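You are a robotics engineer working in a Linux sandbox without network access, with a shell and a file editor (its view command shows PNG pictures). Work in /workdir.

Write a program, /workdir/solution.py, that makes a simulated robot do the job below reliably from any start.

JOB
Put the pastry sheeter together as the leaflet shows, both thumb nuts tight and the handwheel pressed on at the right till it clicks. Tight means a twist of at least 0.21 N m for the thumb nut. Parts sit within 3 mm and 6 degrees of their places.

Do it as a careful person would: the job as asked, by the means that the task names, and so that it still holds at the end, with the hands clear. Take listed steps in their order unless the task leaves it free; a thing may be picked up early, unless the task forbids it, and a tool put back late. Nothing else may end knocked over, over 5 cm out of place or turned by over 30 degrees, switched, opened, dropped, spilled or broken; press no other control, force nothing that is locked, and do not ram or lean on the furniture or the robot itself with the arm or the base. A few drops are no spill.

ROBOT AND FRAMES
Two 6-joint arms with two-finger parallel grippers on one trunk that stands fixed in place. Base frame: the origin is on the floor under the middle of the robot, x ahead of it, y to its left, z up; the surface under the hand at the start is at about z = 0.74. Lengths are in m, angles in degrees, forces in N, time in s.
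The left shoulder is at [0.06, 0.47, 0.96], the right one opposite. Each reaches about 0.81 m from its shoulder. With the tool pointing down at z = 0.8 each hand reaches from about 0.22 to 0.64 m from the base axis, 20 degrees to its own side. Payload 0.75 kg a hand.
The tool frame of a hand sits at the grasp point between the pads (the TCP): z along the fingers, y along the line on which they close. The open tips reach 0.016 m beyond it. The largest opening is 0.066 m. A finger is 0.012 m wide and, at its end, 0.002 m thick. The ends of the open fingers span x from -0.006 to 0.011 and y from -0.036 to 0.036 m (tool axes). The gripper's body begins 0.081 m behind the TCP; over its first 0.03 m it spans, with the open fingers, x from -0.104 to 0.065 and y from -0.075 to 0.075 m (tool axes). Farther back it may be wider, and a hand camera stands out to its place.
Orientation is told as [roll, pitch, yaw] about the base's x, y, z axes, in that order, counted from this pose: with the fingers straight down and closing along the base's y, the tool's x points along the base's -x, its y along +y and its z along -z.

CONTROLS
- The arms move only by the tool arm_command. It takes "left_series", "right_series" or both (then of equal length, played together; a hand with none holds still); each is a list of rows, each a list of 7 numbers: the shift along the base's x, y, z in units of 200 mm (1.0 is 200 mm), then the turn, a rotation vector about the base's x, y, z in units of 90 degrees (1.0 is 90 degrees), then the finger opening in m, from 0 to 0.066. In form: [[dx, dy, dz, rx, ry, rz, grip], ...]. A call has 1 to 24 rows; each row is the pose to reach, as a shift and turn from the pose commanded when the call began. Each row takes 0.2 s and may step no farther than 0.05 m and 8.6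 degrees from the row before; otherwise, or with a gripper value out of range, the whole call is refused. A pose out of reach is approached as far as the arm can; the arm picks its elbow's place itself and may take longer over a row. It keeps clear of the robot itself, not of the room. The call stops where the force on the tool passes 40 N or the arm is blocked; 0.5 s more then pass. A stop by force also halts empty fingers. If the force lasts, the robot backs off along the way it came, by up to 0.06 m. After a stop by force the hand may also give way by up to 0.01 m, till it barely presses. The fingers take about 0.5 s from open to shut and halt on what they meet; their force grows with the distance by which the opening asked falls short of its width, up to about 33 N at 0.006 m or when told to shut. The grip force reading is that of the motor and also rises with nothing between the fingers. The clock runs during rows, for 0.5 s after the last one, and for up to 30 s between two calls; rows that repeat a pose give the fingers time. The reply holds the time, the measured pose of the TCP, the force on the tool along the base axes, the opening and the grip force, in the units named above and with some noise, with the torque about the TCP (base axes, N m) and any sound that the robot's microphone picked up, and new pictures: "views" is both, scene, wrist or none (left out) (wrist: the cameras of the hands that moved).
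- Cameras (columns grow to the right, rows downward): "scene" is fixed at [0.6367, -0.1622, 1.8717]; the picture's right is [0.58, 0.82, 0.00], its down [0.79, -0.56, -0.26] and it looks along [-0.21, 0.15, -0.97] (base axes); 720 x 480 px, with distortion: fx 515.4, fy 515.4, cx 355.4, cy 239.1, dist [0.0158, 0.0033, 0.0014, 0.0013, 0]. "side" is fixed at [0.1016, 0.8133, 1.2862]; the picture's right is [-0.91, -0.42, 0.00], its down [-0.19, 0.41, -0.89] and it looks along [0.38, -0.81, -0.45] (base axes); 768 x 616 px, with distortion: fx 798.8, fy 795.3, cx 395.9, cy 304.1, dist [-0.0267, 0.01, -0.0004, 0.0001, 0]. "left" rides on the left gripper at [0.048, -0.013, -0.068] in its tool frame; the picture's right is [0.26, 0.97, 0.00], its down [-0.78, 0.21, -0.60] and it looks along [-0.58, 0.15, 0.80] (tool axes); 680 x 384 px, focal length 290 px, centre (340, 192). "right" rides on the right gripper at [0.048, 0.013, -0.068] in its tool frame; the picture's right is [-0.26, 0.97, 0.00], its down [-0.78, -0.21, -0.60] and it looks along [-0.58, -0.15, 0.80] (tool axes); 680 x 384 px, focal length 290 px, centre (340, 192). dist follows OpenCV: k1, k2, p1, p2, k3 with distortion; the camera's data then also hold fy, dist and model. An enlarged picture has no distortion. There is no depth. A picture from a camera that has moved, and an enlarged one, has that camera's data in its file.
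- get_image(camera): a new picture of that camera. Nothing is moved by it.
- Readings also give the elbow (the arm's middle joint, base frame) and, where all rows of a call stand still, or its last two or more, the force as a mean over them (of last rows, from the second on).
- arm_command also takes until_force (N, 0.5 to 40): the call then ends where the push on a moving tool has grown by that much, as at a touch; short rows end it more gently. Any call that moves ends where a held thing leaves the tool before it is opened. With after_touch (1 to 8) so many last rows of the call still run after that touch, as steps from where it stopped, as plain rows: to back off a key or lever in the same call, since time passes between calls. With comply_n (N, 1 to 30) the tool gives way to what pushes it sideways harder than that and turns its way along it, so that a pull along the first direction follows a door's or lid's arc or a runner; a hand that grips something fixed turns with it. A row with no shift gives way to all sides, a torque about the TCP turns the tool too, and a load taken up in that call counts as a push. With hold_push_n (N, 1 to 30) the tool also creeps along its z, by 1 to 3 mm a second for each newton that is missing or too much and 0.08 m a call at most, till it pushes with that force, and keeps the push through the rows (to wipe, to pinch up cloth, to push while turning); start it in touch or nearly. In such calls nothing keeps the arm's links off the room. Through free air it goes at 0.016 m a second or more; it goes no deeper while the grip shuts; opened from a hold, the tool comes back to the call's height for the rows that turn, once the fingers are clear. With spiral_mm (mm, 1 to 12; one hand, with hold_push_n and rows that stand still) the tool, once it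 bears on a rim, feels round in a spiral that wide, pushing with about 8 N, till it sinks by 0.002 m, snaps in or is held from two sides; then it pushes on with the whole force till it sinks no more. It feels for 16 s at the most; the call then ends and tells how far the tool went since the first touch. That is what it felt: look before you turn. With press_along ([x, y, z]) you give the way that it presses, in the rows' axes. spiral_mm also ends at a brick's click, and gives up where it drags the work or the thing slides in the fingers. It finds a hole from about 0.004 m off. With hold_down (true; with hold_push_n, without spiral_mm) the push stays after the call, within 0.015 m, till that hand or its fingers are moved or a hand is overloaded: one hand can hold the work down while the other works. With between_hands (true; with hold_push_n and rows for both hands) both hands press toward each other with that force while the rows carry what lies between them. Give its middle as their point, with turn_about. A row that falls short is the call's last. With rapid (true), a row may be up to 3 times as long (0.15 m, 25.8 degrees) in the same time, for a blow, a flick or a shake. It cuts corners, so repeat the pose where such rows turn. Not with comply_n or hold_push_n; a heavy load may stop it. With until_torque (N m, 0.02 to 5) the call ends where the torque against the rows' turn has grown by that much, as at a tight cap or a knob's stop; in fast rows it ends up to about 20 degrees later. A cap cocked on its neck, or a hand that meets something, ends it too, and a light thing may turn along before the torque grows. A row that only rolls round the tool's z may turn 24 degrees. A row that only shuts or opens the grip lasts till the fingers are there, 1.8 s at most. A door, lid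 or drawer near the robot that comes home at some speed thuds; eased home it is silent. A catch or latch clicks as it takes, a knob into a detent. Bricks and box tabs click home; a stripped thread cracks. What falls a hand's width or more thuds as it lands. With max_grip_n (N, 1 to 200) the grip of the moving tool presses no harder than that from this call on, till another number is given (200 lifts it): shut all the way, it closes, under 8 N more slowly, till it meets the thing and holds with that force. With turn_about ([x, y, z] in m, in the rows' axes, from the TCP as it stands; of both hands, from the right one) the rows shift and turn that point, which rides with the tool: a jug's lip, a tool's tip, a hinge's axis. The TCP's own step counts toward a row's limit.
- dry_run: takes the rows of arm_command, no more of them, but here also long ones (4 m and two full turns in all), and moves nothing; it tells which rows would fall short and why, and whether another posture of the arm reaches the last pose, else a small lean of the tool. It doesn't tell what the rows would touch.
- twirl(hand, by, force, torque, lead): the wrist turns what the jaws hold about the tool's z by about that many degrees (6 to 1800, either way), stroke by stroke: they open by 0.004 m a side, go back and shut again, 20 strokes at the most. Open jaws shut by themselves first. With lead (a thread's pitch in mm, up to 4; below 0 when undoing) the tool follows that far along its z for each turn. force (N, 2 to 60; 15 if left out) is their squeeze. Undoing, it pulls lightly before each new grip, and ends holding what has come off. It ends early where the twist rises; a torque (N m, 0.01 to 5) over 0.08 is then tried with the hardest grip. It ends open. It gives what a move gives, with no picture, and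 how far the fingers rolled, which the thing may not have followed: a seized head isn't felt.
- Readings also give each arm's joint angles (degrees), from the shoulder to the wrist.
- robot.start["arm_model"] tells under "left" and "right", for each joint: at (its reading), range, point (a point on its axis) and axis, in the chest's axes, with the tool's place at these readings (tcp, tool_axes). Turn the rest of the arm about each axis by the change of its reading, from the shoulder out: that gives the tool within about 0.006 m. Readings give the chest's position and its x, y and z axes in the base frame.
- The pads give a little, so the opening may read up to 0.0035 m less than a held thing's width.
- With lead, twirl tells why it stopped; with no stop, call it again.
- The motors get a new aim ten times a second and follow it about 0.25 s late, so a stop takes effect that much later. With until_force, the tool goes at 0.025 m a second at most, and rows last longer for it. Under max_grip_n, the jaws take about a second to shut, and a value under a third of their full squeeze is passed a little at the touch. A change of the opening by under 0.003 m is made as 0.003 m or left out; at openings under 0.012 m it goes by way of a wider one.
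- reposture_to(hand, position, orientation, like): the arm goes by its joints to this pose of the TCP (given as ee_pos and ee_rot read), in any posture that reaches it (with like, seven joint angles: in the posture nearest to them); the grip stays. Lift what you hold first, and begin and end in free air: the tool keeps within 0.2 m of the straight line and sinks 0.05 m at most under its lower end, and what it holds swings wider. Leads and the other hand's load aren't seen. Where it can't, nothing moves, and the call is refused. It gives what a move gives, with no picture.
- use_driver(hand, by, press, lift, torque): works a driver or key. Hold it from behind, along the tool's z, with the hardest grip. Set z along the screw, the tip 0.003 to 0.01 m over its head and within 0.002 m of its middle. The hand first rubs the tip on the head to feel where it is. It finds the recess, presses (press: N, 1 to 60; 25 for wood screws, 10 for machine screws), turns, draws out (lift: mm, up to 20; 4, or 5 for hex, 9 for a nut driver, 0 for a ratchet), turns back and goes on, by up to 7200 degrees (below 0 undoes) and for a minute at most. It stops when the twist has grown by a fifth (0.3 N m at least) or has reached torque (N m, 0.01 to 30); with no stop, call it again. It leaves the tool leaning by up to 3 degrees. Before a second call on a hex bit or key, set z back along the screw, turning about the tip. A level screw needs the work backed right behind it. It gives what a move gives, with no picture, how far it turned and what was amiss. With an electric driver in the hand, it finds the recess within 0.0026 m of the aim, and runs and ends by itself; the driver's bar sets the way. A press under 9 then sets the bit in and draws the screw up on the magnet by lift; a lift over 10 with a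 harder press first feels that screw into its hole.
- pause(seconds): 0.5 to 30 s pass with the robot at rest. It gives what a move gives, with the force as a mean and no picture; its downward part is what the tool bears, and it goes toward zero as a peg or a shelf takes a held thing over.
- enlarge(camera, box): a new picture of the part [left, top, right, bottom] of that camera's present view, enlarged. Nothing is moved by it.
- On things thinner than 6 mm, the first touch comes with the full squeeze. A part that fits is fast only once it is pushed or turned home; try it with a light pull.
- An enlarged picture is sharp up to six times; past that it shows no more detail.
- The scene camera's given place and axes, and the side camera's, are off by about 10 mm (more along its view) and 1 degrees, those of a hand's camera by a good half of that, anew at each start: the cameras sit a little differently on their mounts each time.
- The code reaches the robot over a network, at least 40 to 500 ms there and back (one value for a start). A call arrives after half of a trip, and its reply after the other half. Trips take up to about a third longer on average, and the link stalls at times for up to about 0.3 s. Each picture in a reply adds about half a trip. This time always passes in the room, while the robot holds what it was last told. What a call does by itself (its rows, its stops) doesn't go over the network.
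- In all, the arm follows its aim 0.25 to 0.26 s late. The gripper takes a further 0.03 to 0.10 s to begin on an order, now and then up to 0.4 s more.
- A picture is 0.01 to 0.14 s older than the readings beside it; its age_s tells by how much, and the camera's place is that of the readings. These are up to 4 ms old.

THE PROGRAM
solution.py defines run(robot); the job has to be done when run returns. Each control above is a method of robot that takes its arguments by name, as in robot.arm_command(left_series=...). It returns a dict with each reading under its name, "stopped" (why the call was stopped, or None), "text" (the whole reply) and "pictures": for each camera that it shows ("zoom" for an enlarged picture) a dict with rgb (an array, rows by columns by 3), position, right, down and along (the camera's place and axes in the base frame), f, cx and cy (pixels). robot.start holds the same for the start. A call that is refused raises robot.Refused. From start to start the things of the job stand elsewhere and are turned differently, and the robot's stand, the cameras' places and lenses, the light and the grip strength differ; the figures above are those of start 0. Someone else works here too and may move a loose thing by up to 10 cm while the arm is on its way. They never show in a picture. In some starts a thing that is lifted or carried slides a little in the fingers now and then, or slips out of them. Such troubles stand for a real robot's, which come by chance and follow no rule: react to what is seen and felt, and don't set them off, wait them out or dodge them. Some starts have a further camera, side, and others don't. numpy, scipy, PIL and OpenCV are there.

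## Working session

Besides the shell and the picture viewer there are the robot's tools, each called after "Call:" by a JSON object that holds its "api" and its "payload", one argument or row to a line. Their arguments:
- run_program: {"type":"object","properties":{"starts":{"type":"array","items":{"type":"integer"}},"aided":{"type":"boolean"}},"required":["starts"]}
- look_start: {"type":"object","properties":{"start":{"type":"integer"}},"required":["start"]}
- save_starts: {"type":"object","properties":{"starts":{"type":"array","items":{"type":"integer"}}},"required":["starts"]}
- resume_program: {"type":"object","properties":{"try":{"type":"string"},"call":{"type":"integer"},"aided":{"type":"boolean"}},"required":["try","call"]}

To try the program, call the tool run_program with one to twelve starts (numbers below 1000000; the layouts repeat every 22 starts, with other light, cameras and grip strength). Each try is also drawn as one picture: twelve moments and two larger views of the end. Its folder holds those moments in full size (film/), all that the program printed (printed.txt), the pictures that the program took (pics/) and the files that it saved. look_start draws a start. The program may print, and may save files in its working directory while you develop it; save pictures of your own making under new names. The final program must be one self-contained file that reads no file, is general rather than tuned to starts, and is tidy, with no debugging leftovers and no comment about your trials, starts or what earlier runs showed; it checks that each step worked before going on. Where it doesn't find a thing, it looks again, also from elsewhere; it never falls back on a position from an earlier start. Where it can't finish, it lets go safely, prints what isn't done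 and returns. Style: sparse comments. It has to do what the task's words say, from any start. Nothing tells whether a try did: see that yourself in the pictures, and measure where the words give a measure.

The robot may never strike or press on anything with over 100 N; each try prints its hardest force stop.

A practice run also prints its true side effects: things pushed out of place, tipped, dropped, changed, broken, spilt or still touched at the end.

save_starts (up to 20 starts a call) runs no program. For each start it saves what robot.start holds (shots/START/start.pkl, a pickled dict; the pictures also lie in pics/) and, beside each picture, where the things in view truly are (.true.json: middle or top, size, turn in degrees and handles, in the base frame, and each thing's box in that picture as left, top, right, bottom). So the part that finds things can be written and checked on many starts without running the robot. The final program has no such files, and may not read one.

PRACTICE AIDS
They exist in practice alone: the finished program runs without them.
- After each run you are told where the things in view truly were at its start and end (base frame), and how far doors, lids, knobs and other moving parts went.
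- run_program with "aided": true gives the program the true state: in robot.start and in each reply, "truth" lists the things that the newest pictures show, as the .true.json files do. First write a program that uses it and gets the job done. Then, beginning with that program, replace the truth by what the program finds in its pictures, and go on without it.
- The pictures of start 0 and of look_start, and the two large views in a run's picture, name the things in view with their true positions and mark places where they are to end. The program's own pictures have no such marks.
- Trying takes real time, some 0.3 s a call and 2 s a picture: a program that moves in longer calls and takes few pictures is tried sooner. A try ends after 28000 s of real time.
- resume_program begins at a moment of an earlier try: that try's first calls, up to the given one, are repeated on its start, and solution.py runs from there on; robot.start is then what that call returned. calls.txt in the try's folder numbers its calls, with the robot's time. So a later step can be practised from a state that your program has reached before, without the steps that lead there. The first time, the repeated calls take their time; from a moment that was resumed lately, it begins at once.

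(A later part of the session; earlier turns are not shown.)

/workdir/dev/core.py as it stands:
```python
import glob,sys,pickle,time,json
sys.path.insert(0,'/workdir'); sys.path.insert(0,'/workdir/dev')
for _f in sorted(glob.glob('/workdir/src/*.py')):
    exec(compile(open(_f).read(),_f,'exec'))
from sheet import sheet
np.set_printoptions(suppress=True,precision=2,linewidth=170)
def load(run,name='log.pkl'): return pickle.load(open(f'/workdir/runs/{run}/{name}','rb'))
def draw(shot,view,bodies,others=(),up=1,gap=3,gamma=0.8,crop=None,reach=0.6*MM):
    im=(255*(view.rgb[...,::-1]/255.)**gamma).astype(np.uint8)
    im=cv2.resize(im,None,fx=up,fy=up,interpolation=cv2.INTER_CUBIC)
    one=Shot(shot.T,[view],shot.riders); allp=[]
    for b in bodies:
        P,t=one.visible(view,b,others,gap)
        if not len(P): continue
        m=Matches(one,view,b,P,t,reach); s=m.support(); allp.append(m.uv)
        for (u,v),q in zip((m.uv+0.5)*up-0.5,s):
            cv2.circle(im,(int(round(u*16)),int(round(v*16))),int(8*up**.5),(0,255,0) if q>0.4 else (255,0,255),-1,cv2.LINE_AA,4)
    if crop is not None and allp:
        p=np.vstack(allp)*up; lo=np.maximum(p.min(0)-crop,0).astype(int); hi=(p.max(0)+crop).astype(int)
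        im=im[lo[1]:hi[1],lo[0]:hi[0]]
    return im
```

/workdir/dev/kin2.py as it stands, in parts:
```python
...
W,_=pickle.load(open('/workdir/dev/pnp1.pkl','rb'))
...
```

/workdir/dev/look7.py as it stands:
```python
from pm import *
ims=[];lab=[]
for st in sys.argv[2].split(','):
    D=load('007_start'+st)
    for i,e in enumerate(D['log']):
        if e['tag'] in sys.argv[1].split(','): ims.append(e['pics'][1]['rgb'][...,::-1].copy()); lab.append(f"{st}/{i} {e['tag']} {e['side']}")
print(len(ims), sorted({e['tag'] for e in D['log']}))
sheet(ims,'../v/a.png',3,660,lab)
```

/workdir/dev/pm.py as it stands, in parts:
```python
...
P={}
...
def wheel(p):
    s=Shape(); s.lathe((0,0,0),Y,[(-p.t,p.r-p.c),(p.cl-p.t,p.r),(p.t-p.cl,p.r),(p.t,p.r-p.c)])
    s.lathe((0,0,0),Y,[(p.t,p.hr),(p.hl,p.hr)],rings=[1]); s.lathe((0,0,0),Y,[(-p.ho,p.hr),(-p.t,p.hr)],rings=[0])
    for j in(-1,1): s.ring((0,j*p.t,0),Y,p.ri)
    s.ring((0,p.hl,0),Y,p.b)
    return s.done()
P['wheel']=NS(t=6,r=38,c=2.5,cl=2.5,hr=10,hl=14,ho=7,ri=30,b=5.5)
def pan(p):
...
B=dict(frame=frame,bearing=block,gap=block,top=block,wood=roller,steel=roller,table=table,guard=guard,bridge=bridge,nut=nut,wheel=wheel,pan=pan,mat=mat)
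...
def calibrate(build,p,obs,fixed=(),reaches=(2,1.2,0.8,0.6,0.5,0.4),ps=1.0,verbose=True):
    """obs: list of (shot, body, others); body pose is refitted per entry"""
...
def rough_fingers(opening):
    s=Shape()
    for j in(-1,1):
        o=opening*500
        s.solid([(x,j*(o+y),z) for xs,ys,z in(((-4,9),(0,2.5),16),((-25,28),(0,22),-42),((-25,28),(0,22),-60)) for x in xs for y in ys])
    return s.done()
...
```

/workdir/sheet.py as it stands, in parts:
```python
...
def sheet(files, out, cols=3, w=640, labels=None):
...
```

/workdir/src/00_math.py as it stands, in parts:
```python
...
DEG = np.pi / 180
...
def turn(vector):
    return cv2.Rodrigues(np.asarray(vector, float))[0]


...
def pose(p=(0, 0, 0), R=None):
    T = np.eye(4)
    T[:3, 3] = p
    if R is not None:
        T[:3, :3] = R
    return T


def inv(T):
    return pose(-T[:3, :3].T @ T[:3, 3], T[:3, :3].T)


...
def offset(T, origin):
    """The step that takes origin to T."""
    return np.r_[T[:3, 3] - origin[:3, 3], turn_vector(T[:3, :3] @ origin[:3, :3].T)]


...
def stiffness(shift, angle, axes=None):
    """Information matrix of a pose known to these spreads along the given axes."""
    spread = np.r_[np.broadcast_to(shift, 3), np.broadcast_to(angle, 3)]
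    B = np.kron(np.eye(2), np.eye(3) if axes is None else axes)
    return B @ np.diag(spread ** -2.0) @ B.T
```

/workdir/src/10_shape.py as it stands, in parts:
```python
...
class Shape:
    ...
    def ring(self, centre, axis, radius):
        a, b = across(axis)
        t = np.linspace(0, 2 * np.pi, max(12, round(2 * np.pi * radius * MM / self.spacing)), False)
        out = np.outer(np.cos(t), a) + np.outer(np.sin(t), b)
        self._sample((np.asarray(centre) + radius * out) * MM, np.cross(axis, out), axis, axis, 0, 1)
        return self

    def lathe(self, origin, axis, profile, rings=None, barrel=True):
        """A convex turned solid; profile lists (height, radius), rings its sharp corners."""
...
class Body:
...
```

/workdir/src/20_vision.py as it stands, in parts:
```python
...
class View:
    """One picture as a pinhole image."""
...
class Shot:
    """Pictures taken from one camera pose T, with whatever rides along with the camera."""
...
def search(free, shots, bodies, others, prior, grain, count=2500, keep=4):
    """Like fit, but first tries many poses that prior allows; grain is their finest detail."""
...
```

View /workdir/v/a.png

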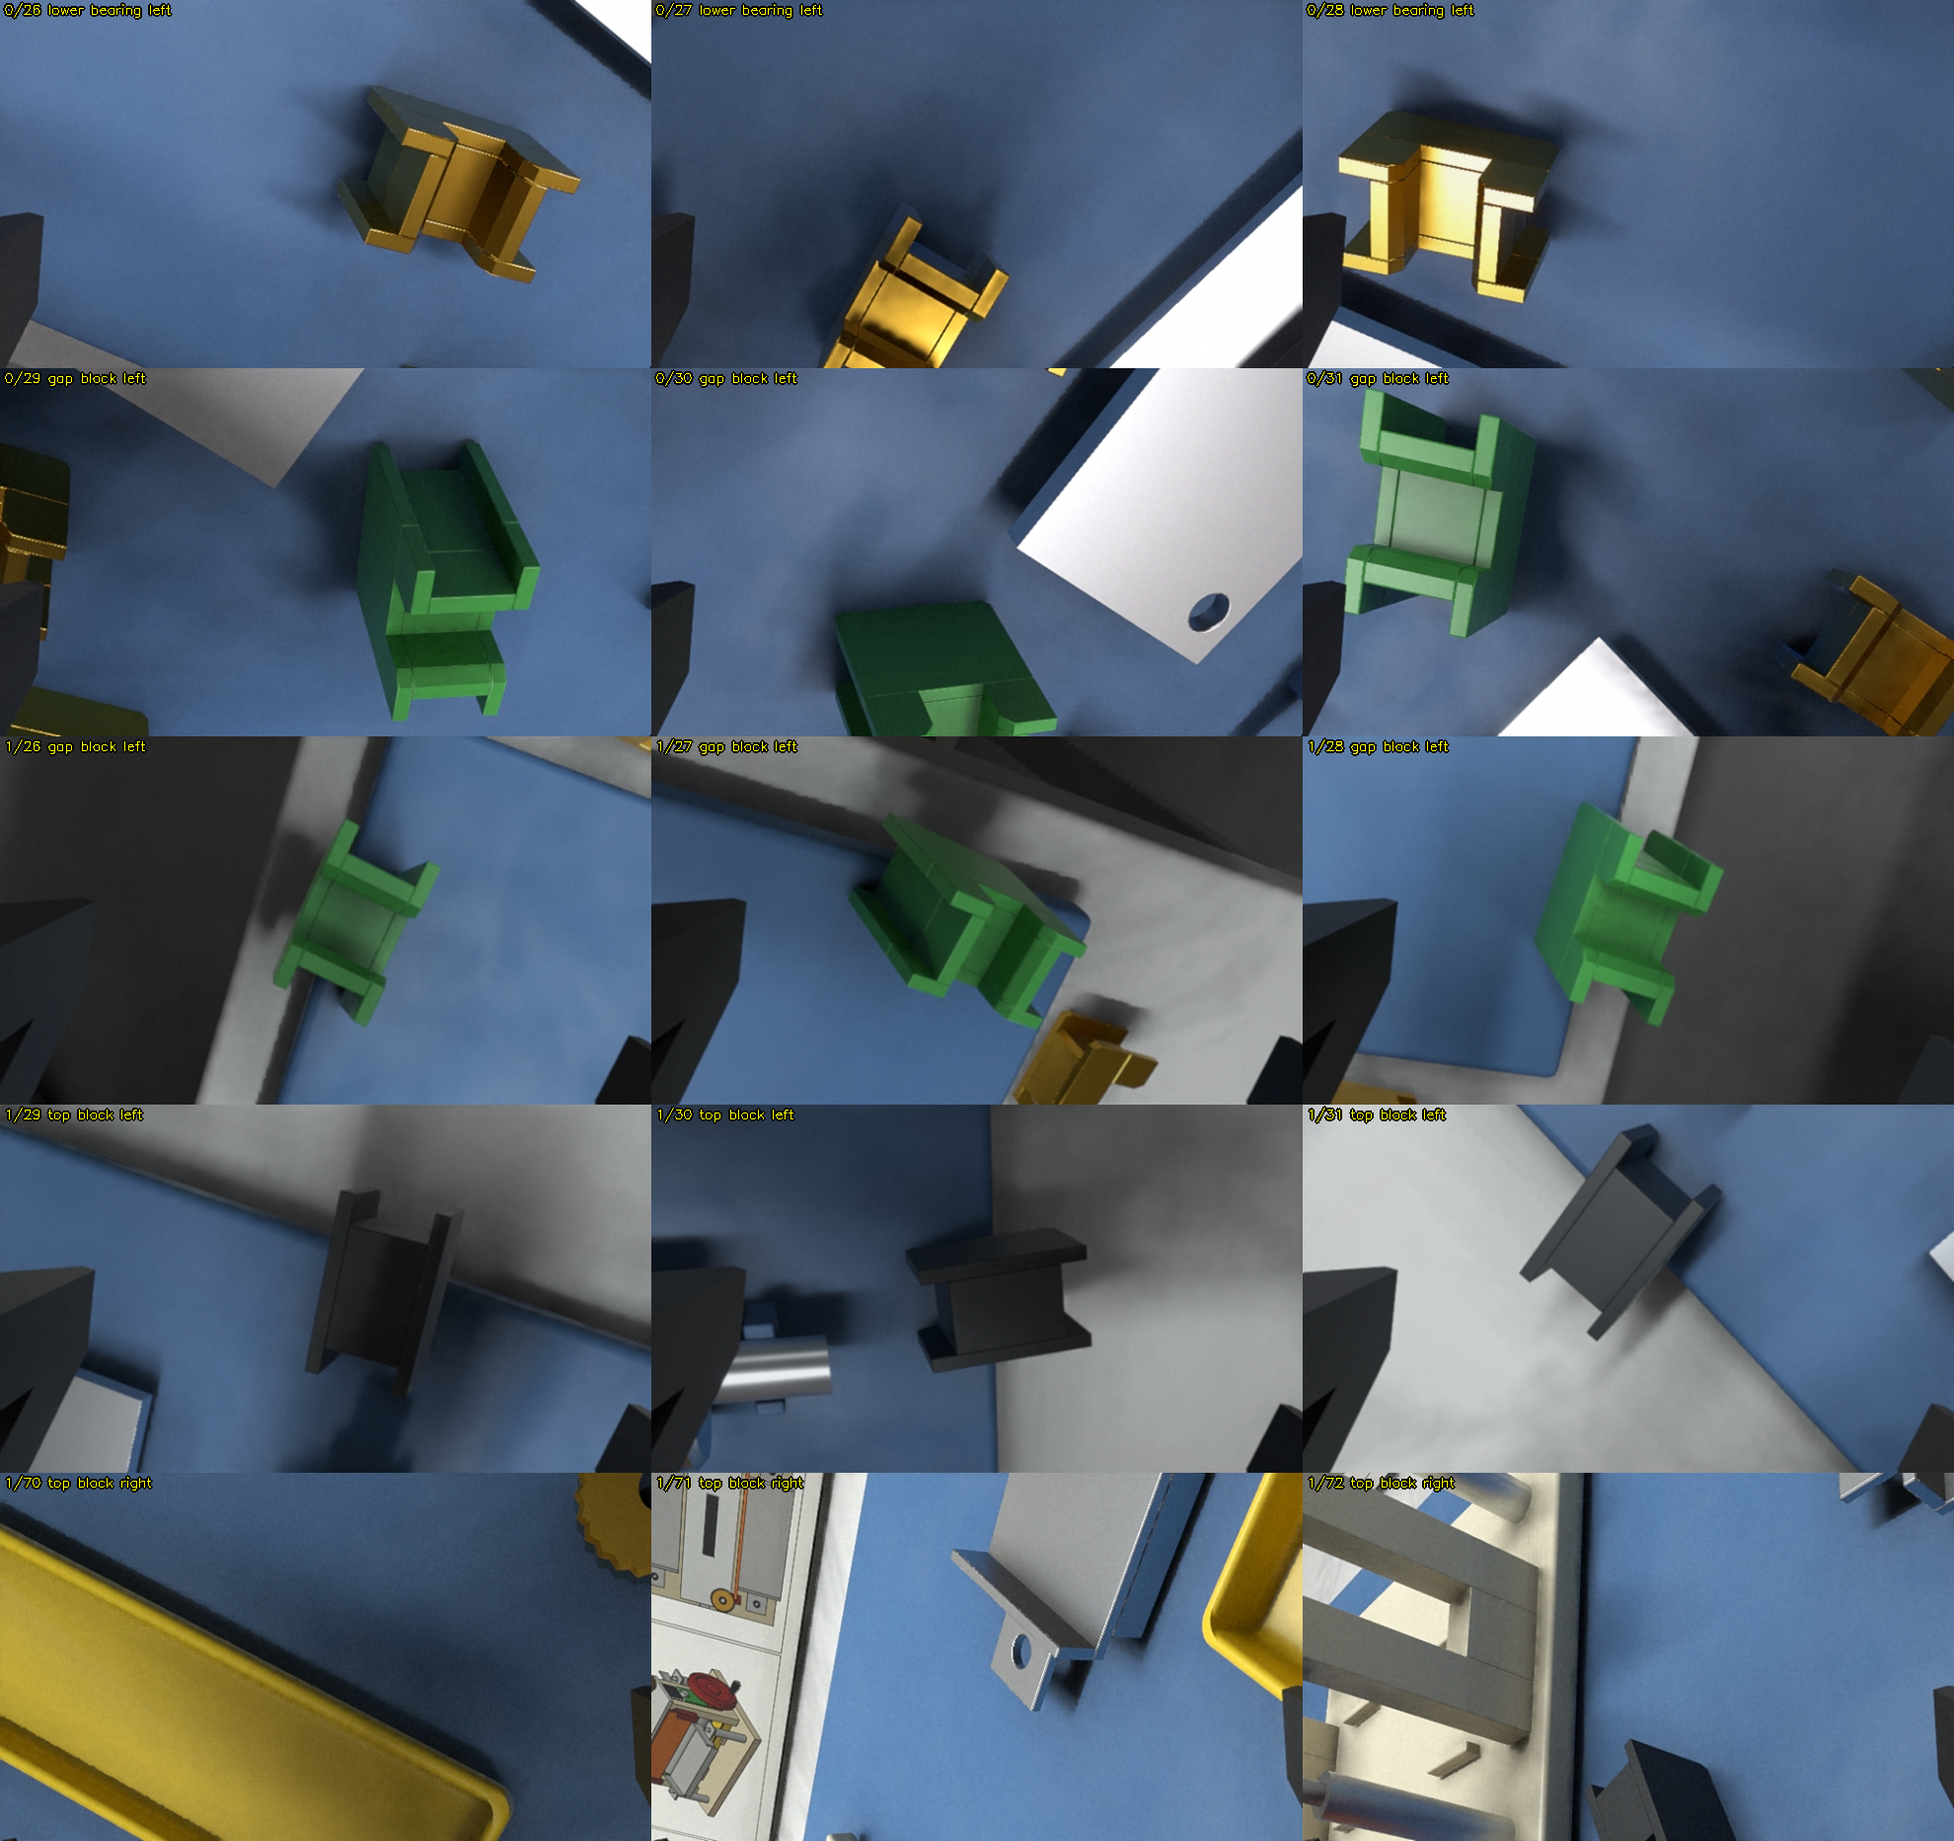

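```bash
cd /workdir/dev && cat > calp.py <<'E'
from kin2 import *
K=pickle.load(open('kin2.pkl','rb')); fing=rough_fingers(0.066)
NAME={'bearing':'lower bearing','gap':'gap block','top':'top block','wood':'wooden roller','steel':'steel roller','table':'dough table','guard':'finger guard','bridge':'bridge plate','nut':'thumb nut','wheel':'handwheel','pan':'flour pan'}
DS={st:load('007_start'+st) for st in('0','1','12')}
def init(kind,S,th,Wb):
    yaw=th['yaw']-(0 if kind in('wood','steel','wheel') else 90); R=turn(Z*yaw*DEG)
    T=inv(Wb)@pose(th['centre'],R); return T@pose(-S.centre)
def gather(kind,S,grain=0.002):
    obs=[]
    for st,D in DS.items():
        Wb=W['006_start'+st]; groups={}
        for i,e in enumerate(D['log']):
            if e['tag']==NAME[kind]:
                k=K[st,e['side']]; sh=Shot(k['cams'][i],[View(p) for p in e['pics']],[Body(fing,inv(k['mount']),margin=0.003)])
                groups.setdefault((e['side'],tuple(e['thing']['centre'])),(e['thing'],[]))[1].append(sh)
        for th,shots in groups.values():
            if th['tilt'] not in(0,90) or (th['tilt']==90)!=(kind in('wood','steel','wheel')): print('skip',th); continue
            b=Body(S,init(kind,S,th,Wb)); T0=b.T.copy()
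            f=search(b,shots,[b],[],stiffness([0.003,0.003,0.001],np.array([1,1,2])*DEG),grain)
            print(st,kind,f'{f.score:.2f}',offset(b.T,T0)[:3]*1000,offset(b.T,T0)[3:]/DEG,'z',b.T[2,3]*1000); obs.append((shots,b,[]))
    return obs
def show(obs,out='a',which=1,cols=3,w=660,crop=None,n=6):
    ims=[draw(sh,sh.views[which],[b],up=2,crop=crop,gap=4) for shots,b,_ in obs for sh in shots]
    sheet(ims[:n],f'../v/{out}.png',cols,w)
def save(kind):
    import os
    A=pickle.load(open('p_all.pkl','rb')) if os.path.exists('p_all.pkl') else {}
    A[kind]=dict(P[kind]); pickle.dump(A,open('p_all.pkl','wb'))
if __name__=='__main__':
    allobs=[]
    for kind in sys.argv[1].split(','):
        S=B[kind](P[kind]); obs=gather(kind,S)
        calibrate(B[kind],P[kind],obs,reaches=(2.5,2,1.5,1.2,0.8,0.6,0.5,0.4),ps=1.5); save(kind); allobs+=obs[:int(sys.argv[2])]
    show(allobs,n=12)
E
export OMP_NUM_THREADS=1; time python3 calp.py bearing,gap,top 1
```

```text
0 bearing 0.61 [ -8.24 -14.13  -2.68] [-0.21 -0.09  0.99] z -3.1752701252627595
12 bearing 0.58 [12.26  0.92 -2.66] [-0.22 -0.02  0.13] z -3.1599170882763934
t=10.28, g=7.47, w=16.87, k=11.47, c=1.81?, cz=2.29?, kc=1.50?, kz=2.45?, h=26.99, nf=14.28, n=6.53, m=1.78, mz=3.30 
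 scores [0.79 0.74]
0 gap 0.64 [ -7.03 -13.89  -2.77] [ 0.16 -0.27  0.43] z -3.2666053947544746
1 gap 0.61 [ 4.54 -6.23 -2.28] [0.2  0.09 0.06] z -2.784375216676435
12 gap 0.67 [12.44  0.46 -2.41] [-0.02 -0.03 -0.42] z -2.9052055195210125
t=10.32, g=7.43, w=16.93, k=11.54, c=2.64?, cz=1.45?, kc=1.50?, kz=1.94, h=41.13, nf=28.56, n=6.42, m=1.93, mz=3.01 
 scores [0.78 0.77 0.83]
1 top 0.57 [ 4.68 -5.68 -2.58] [ 0.45 -0.7  -0.51] z -3.0816328655535075
1 top 0.63 [ 6.47 -5.53 -2.42] [0.47 0.24 0.09] z -2.924164455197616
12 top 0.76 [12.53  0.26 -2.72] [0.07 0.13 0.24] z -3.2203704318073503
t=10.29, g=7.57, w=16.95, k=11.52, c=1.49?, cz=2.19?, kc=1.49?, kz=1.84?, h=26.80 
 scores [0.67 0.67 0.85]
real	0m24.174s
user	0m23.362s
sys	0m0.824s
```

View /workdir/v/a.png

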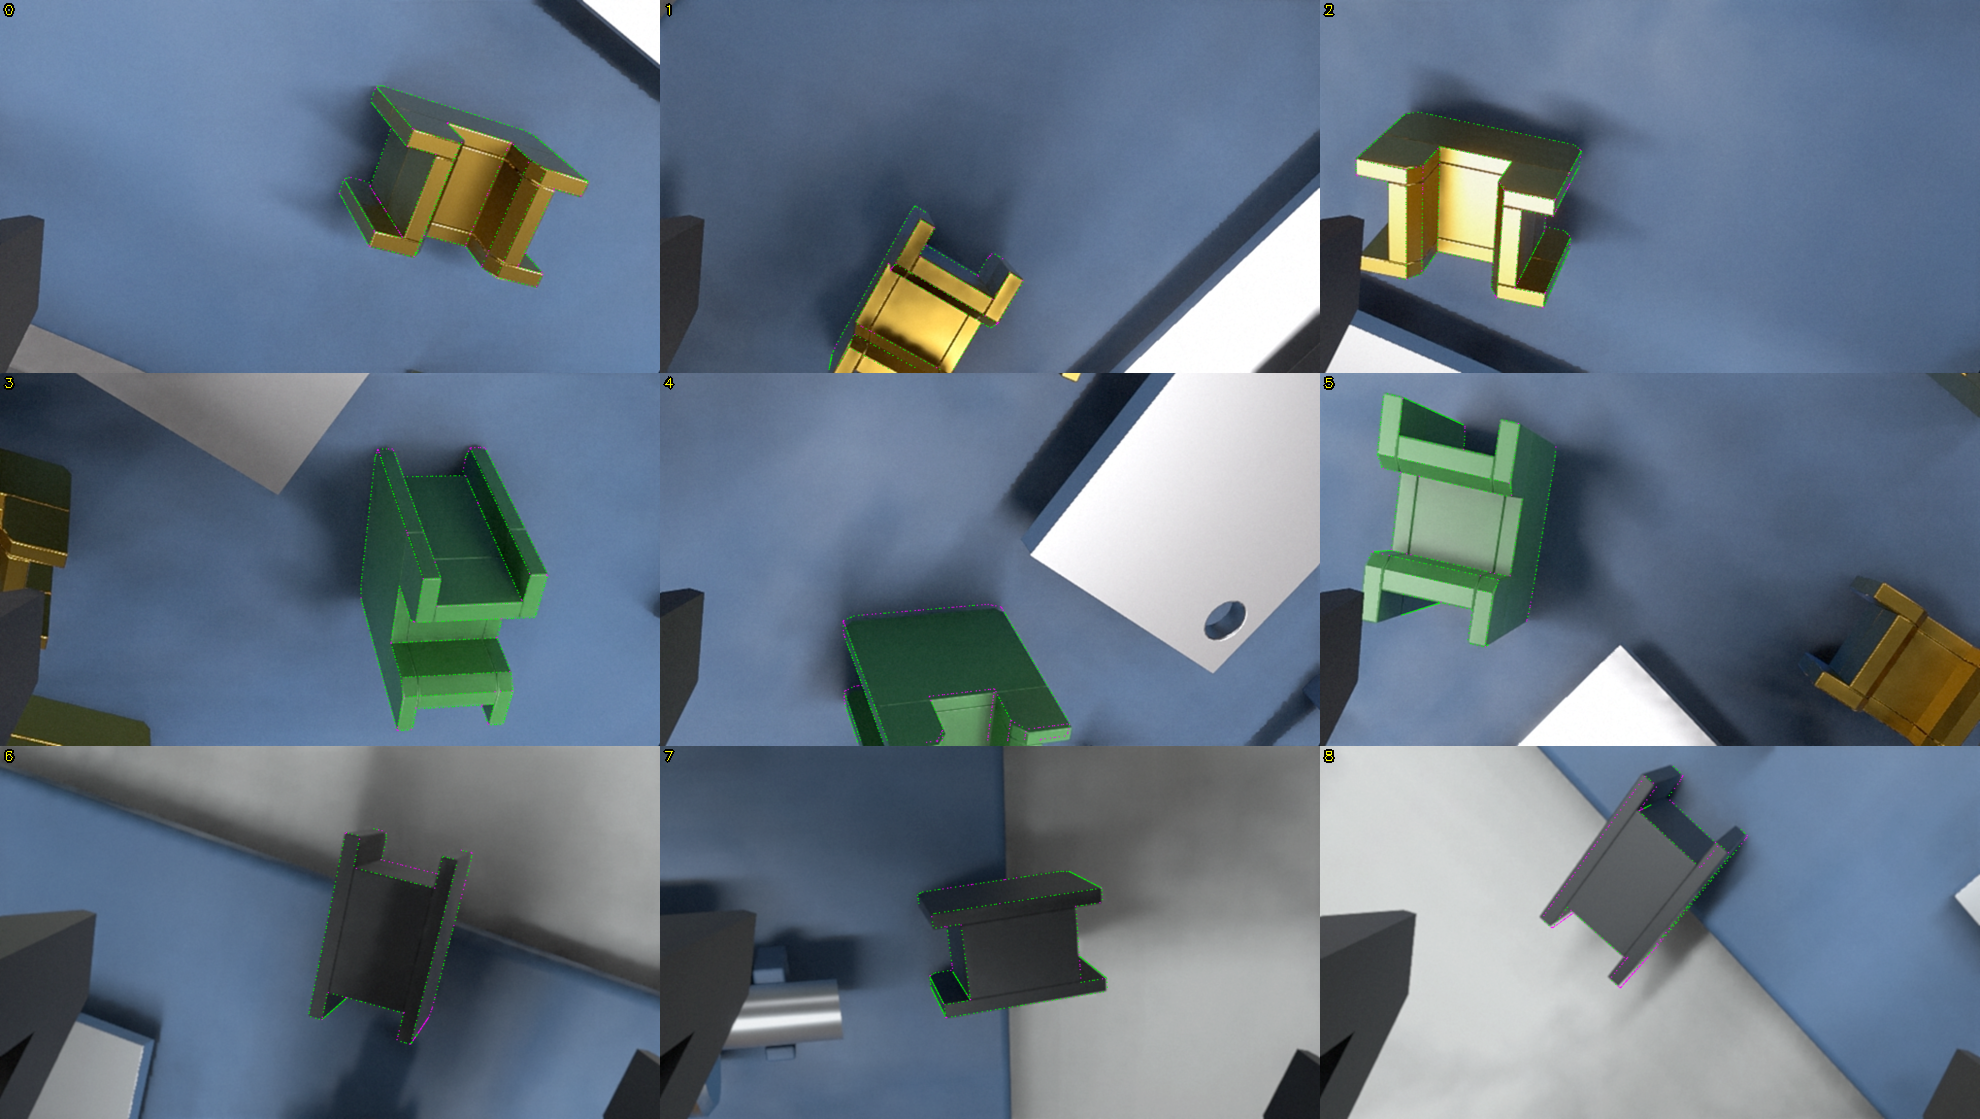

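```bash
cd /workdir/dev && python3 look7.py "thumb nut,handwheel,dough table" 0,1 && cp ../v/a.png ../v/b.png && python3 look7.py "steel roller,wooden roller,bridge plate,finger guard,flour pan" 0
```

```text
18 ['bridge plate', 'dough table', 'finger guard', 'flour pan', 'frame', 'gap block', 'handwheel', 'steel roller', 'thumb nut', 'top block', 'wooden roller']
9 ['dough table', 'flour pan', 'frame', 'gap block', 'handwheel', 'lower bearing', 'steel roller', 'thumb nut', 'wooden roller']
```

View /workdir/v/b.png

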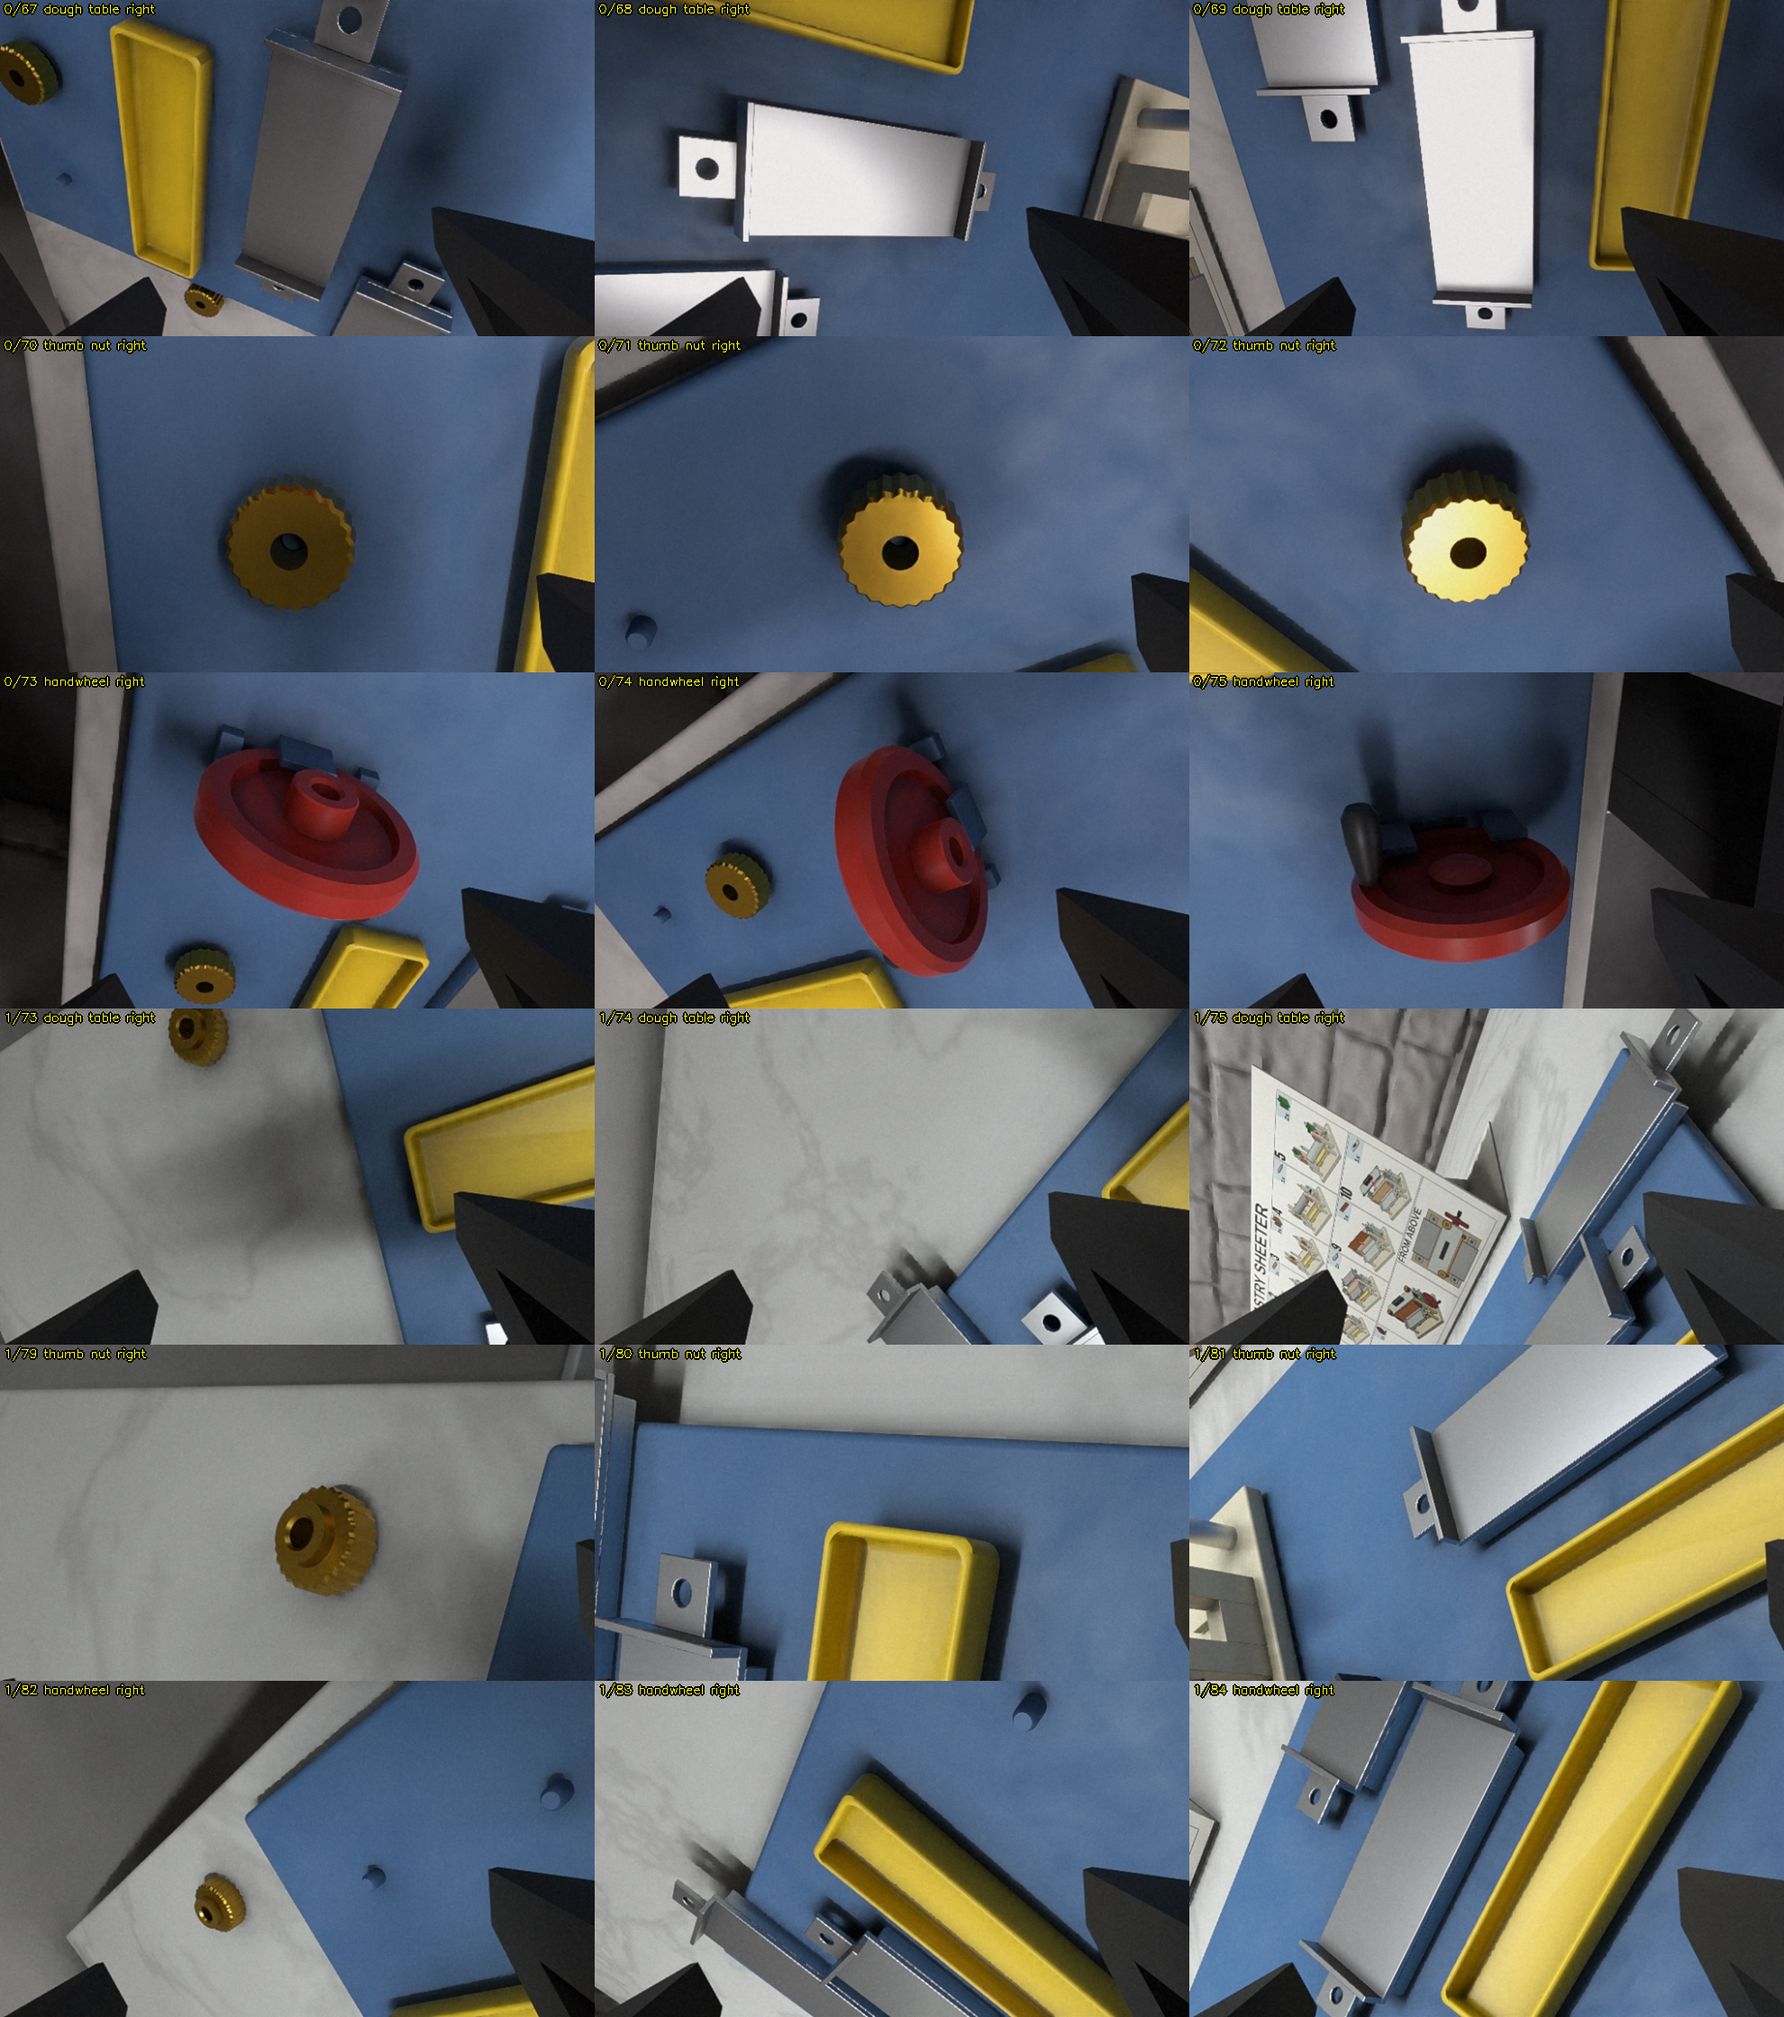

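View /workdir/v/a.png

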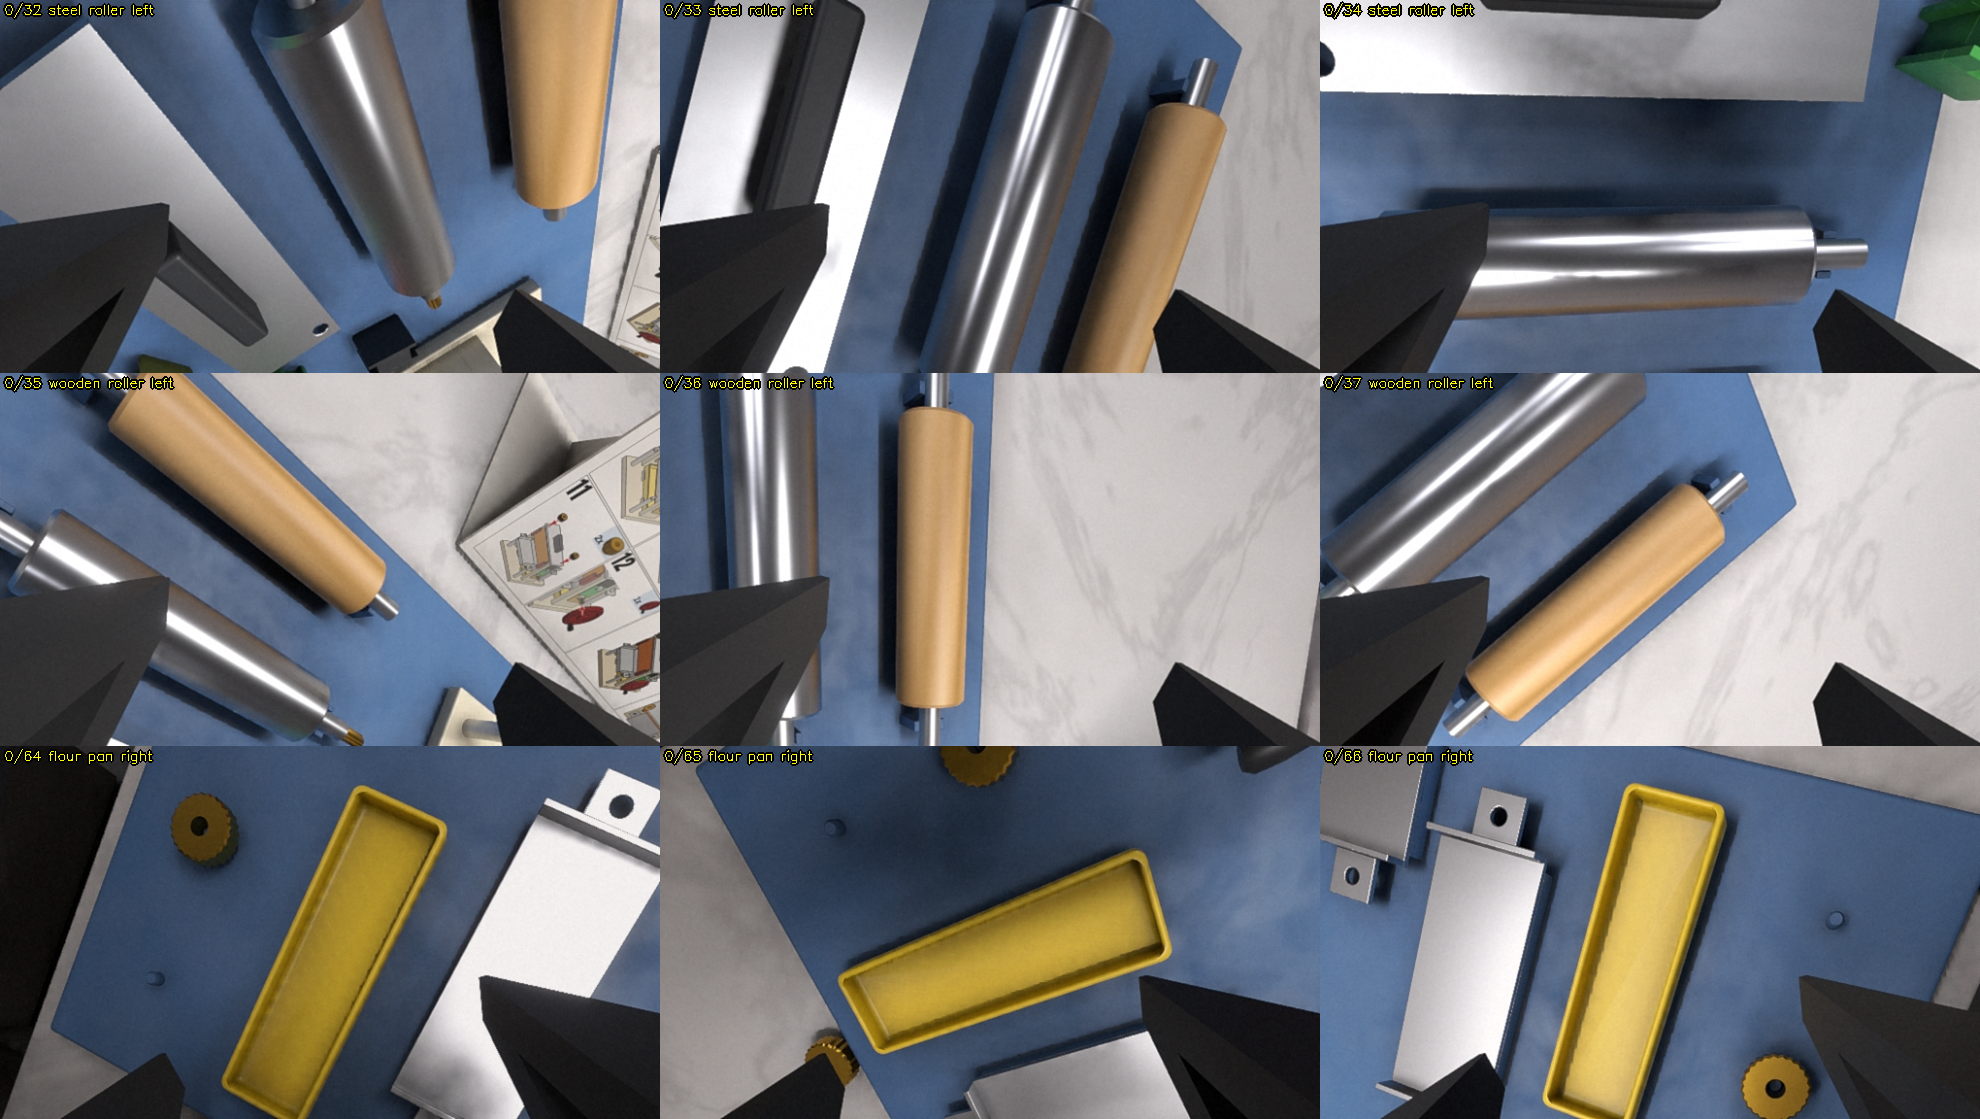

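```bash
cd /workdir/dev && python3 - <<'E'
s=open('pm.py').read()
s=s.replace("""    s.ring((0,p.hl,0),Y,p.b)
    return""","""    s.ring((0,p.hl,0),Y,p.b)
    s.lathe((p.cx,0,p.cz),Y,[(-p.ce,p.c0),(-p.c1,p.cr),(-p.c2,p.cr),(-p.t,p.c3)],rings=[0])
    return""").replace("hl=14,ho=7,ri=30,b=5.5)","hl=16,ho=7,ri=28,b=5.5,cx=30,cz=0,ce=31,c0=3,c1=28,cr=5.5,c2=20,c3=3.5)")
open('pm.py','w').write(s)
E
sed -i 's/stiffness(\[0.003,0.003,0.001\]/stiffness([0.008,0.008,0.002]/' calp.py
export OMP_NUM_THREADS=1; (python3 calp.py nut,wheel,table,pan 1 > o1.txt; cp ../v/a.png ../v/b.png;  python3 calp.py steel,wood,bridge,guard 1 > o2.txt); cat o1.txt o2.txt
```

```text
0 nut 0.41 [  0.29 -14.61  -2.94] [-0.12 -0.58  0.48] z -2.9435138974359294
1 nut 0.74 [ 6.93 -8.8  -0.18] [-0.08  0.1   0.05] z -0.1833925332193418
12 nut 0.41 [13.73 -0.47 -2.34] [-0.52 -0.36  0.39] z -2.341155935330788
hr=8.00?, hh=5.79?, r=14.81, c=0.60, h=18.22?, b=4.28, b0=4.80? 
 scores [0.5  0.72 0.46]
0 wheel 0.40 [ -1.24 -13.76  -2.88] [ 1.42 -1.14  0.43] z 35.119694627568194
1 wheel 0.52 [ 5.5  -8.96  0.45] [ 0.27 -0.01 -0.62] z 38.45245893687833
12 wheel 0.38 [13.29  1.5  -2.4 ] [ 1.84 -0.05  0.75] z 35.601515889216714
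t=7.02, r=38.05, c=3.06, cl=2.95, hr=10.99, hl=15.04, ho=7.09, ri=28.92, b=5.94, cx=31.00, cz=-1.47?, ce=31.95, c0=3.73?, c1=28.00?, cr=5.83, c2=20.00?, c3=3.50? 
 scores [0.72 0.69 0.76]
0 table 0.64 [  0.09 -11.38  -4.8 ] [-0.93  0.59  0.4 ] z -5.302801582129966
1 table 0.64 [ 7.86 -6.01 -3.26] [-0.7  -0.46 -0.5 ] z -3.7578174148632404
12 table 0.61 [12.64  1.38 -3.36] [-1.33  0.8   0.26] z -3.8613508095461486
w=27.85, l=66.16, z0=12.34?, z1=12.58?, li=63.51, h=23.01?, s0=25.38?, s1=26.89, sl=60.37?, tw=11.74, e=88.87, hy=78.14, hr=4.29 
 scores [0.78 0.72 0.77]
0 pan 0.71 [  1.58 -13.16  -4.25] [-0.2  -0.88  0.43] z -4.251401771581159
1 pan 0.76 [ 7.76 -6.84 -3.26] [-0.07 -0.16  0.11] z -3.2607793470912023
12 pan 0.63 [13.65 -0.26 -2.46] [-0.05 -0.45  0.45] z -2.460305219000779
w=22.60, l=75.07, fl=1.49?, wi=19.99, li=72.74, h=10.74? 
 scores [0.68 0.76 0.61]
0 steel 0.69 [ -8.88 -11.64  -2.51] [-0.3   0.4   0.28] z 19.491596439307248
1 steel 0.63 [ 4.88 -6.37 -1.53] [0.07 1.57 0.14] z 20.473725348417315
12 steel 0.74 [13.    0.44 -2.38] [ 0.12 -0.62  0.45] z 19.61674192452479
l=73.27, r=18.92, c=2.33, cl=1.92, s=5.85, e=99.67, e2=99.79?, tip=115.72?, tr=2.53?, tl=4.00?, k=4.09 
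 scores [0.74 0.64 0.74]
0 wood 0.77 [ -9.72 -10.5   -0.43] [0.21 0.09 0.5 ] z 21.574237704461858
1 wood 0.71 [ 4.86 -5.76 -2.5 ] [-0.13  1.36 -0.02] z 19.503693584120942
12 wood 0.77 [12.52  1.4  -2.47] [-0.15 -0.04  0.36] z 19.52668036599488
l=73.47, r=19.08, c=2.21, cl=1.80, s=5.93, e=99.95, e2=99.93? 
 scores [0.75 0.77 0.87]
1 bridge 0.77 [ 4.9  -6.39 -2.52] [ 0.18 -0.5   0.16] z 5.478403818867517
12 bridge 0.84 [12.27  0.62 -2.63] [ 0.04 -0.71  0.42] z 5.370376999879615
w=30.00, l=96.02, t=5.64, hw=6.94, hl=34.74, h=27.57, b=3.28?, x=20.86, y=84.74, r=4.56 
 scores [0.83 0.87]
1 guard 0.82 [ 5.94 -5.68 -2.24] [-0.06  0.11  0.05] z -2.73502943326292
12 guard 0.77 [12.6   1.15 -3.36] [0.14 0.17 0.41] z -3.856900128945029
t=1.56, l=79.68, h=44.76? 
 scores [0.84 0.78]
```

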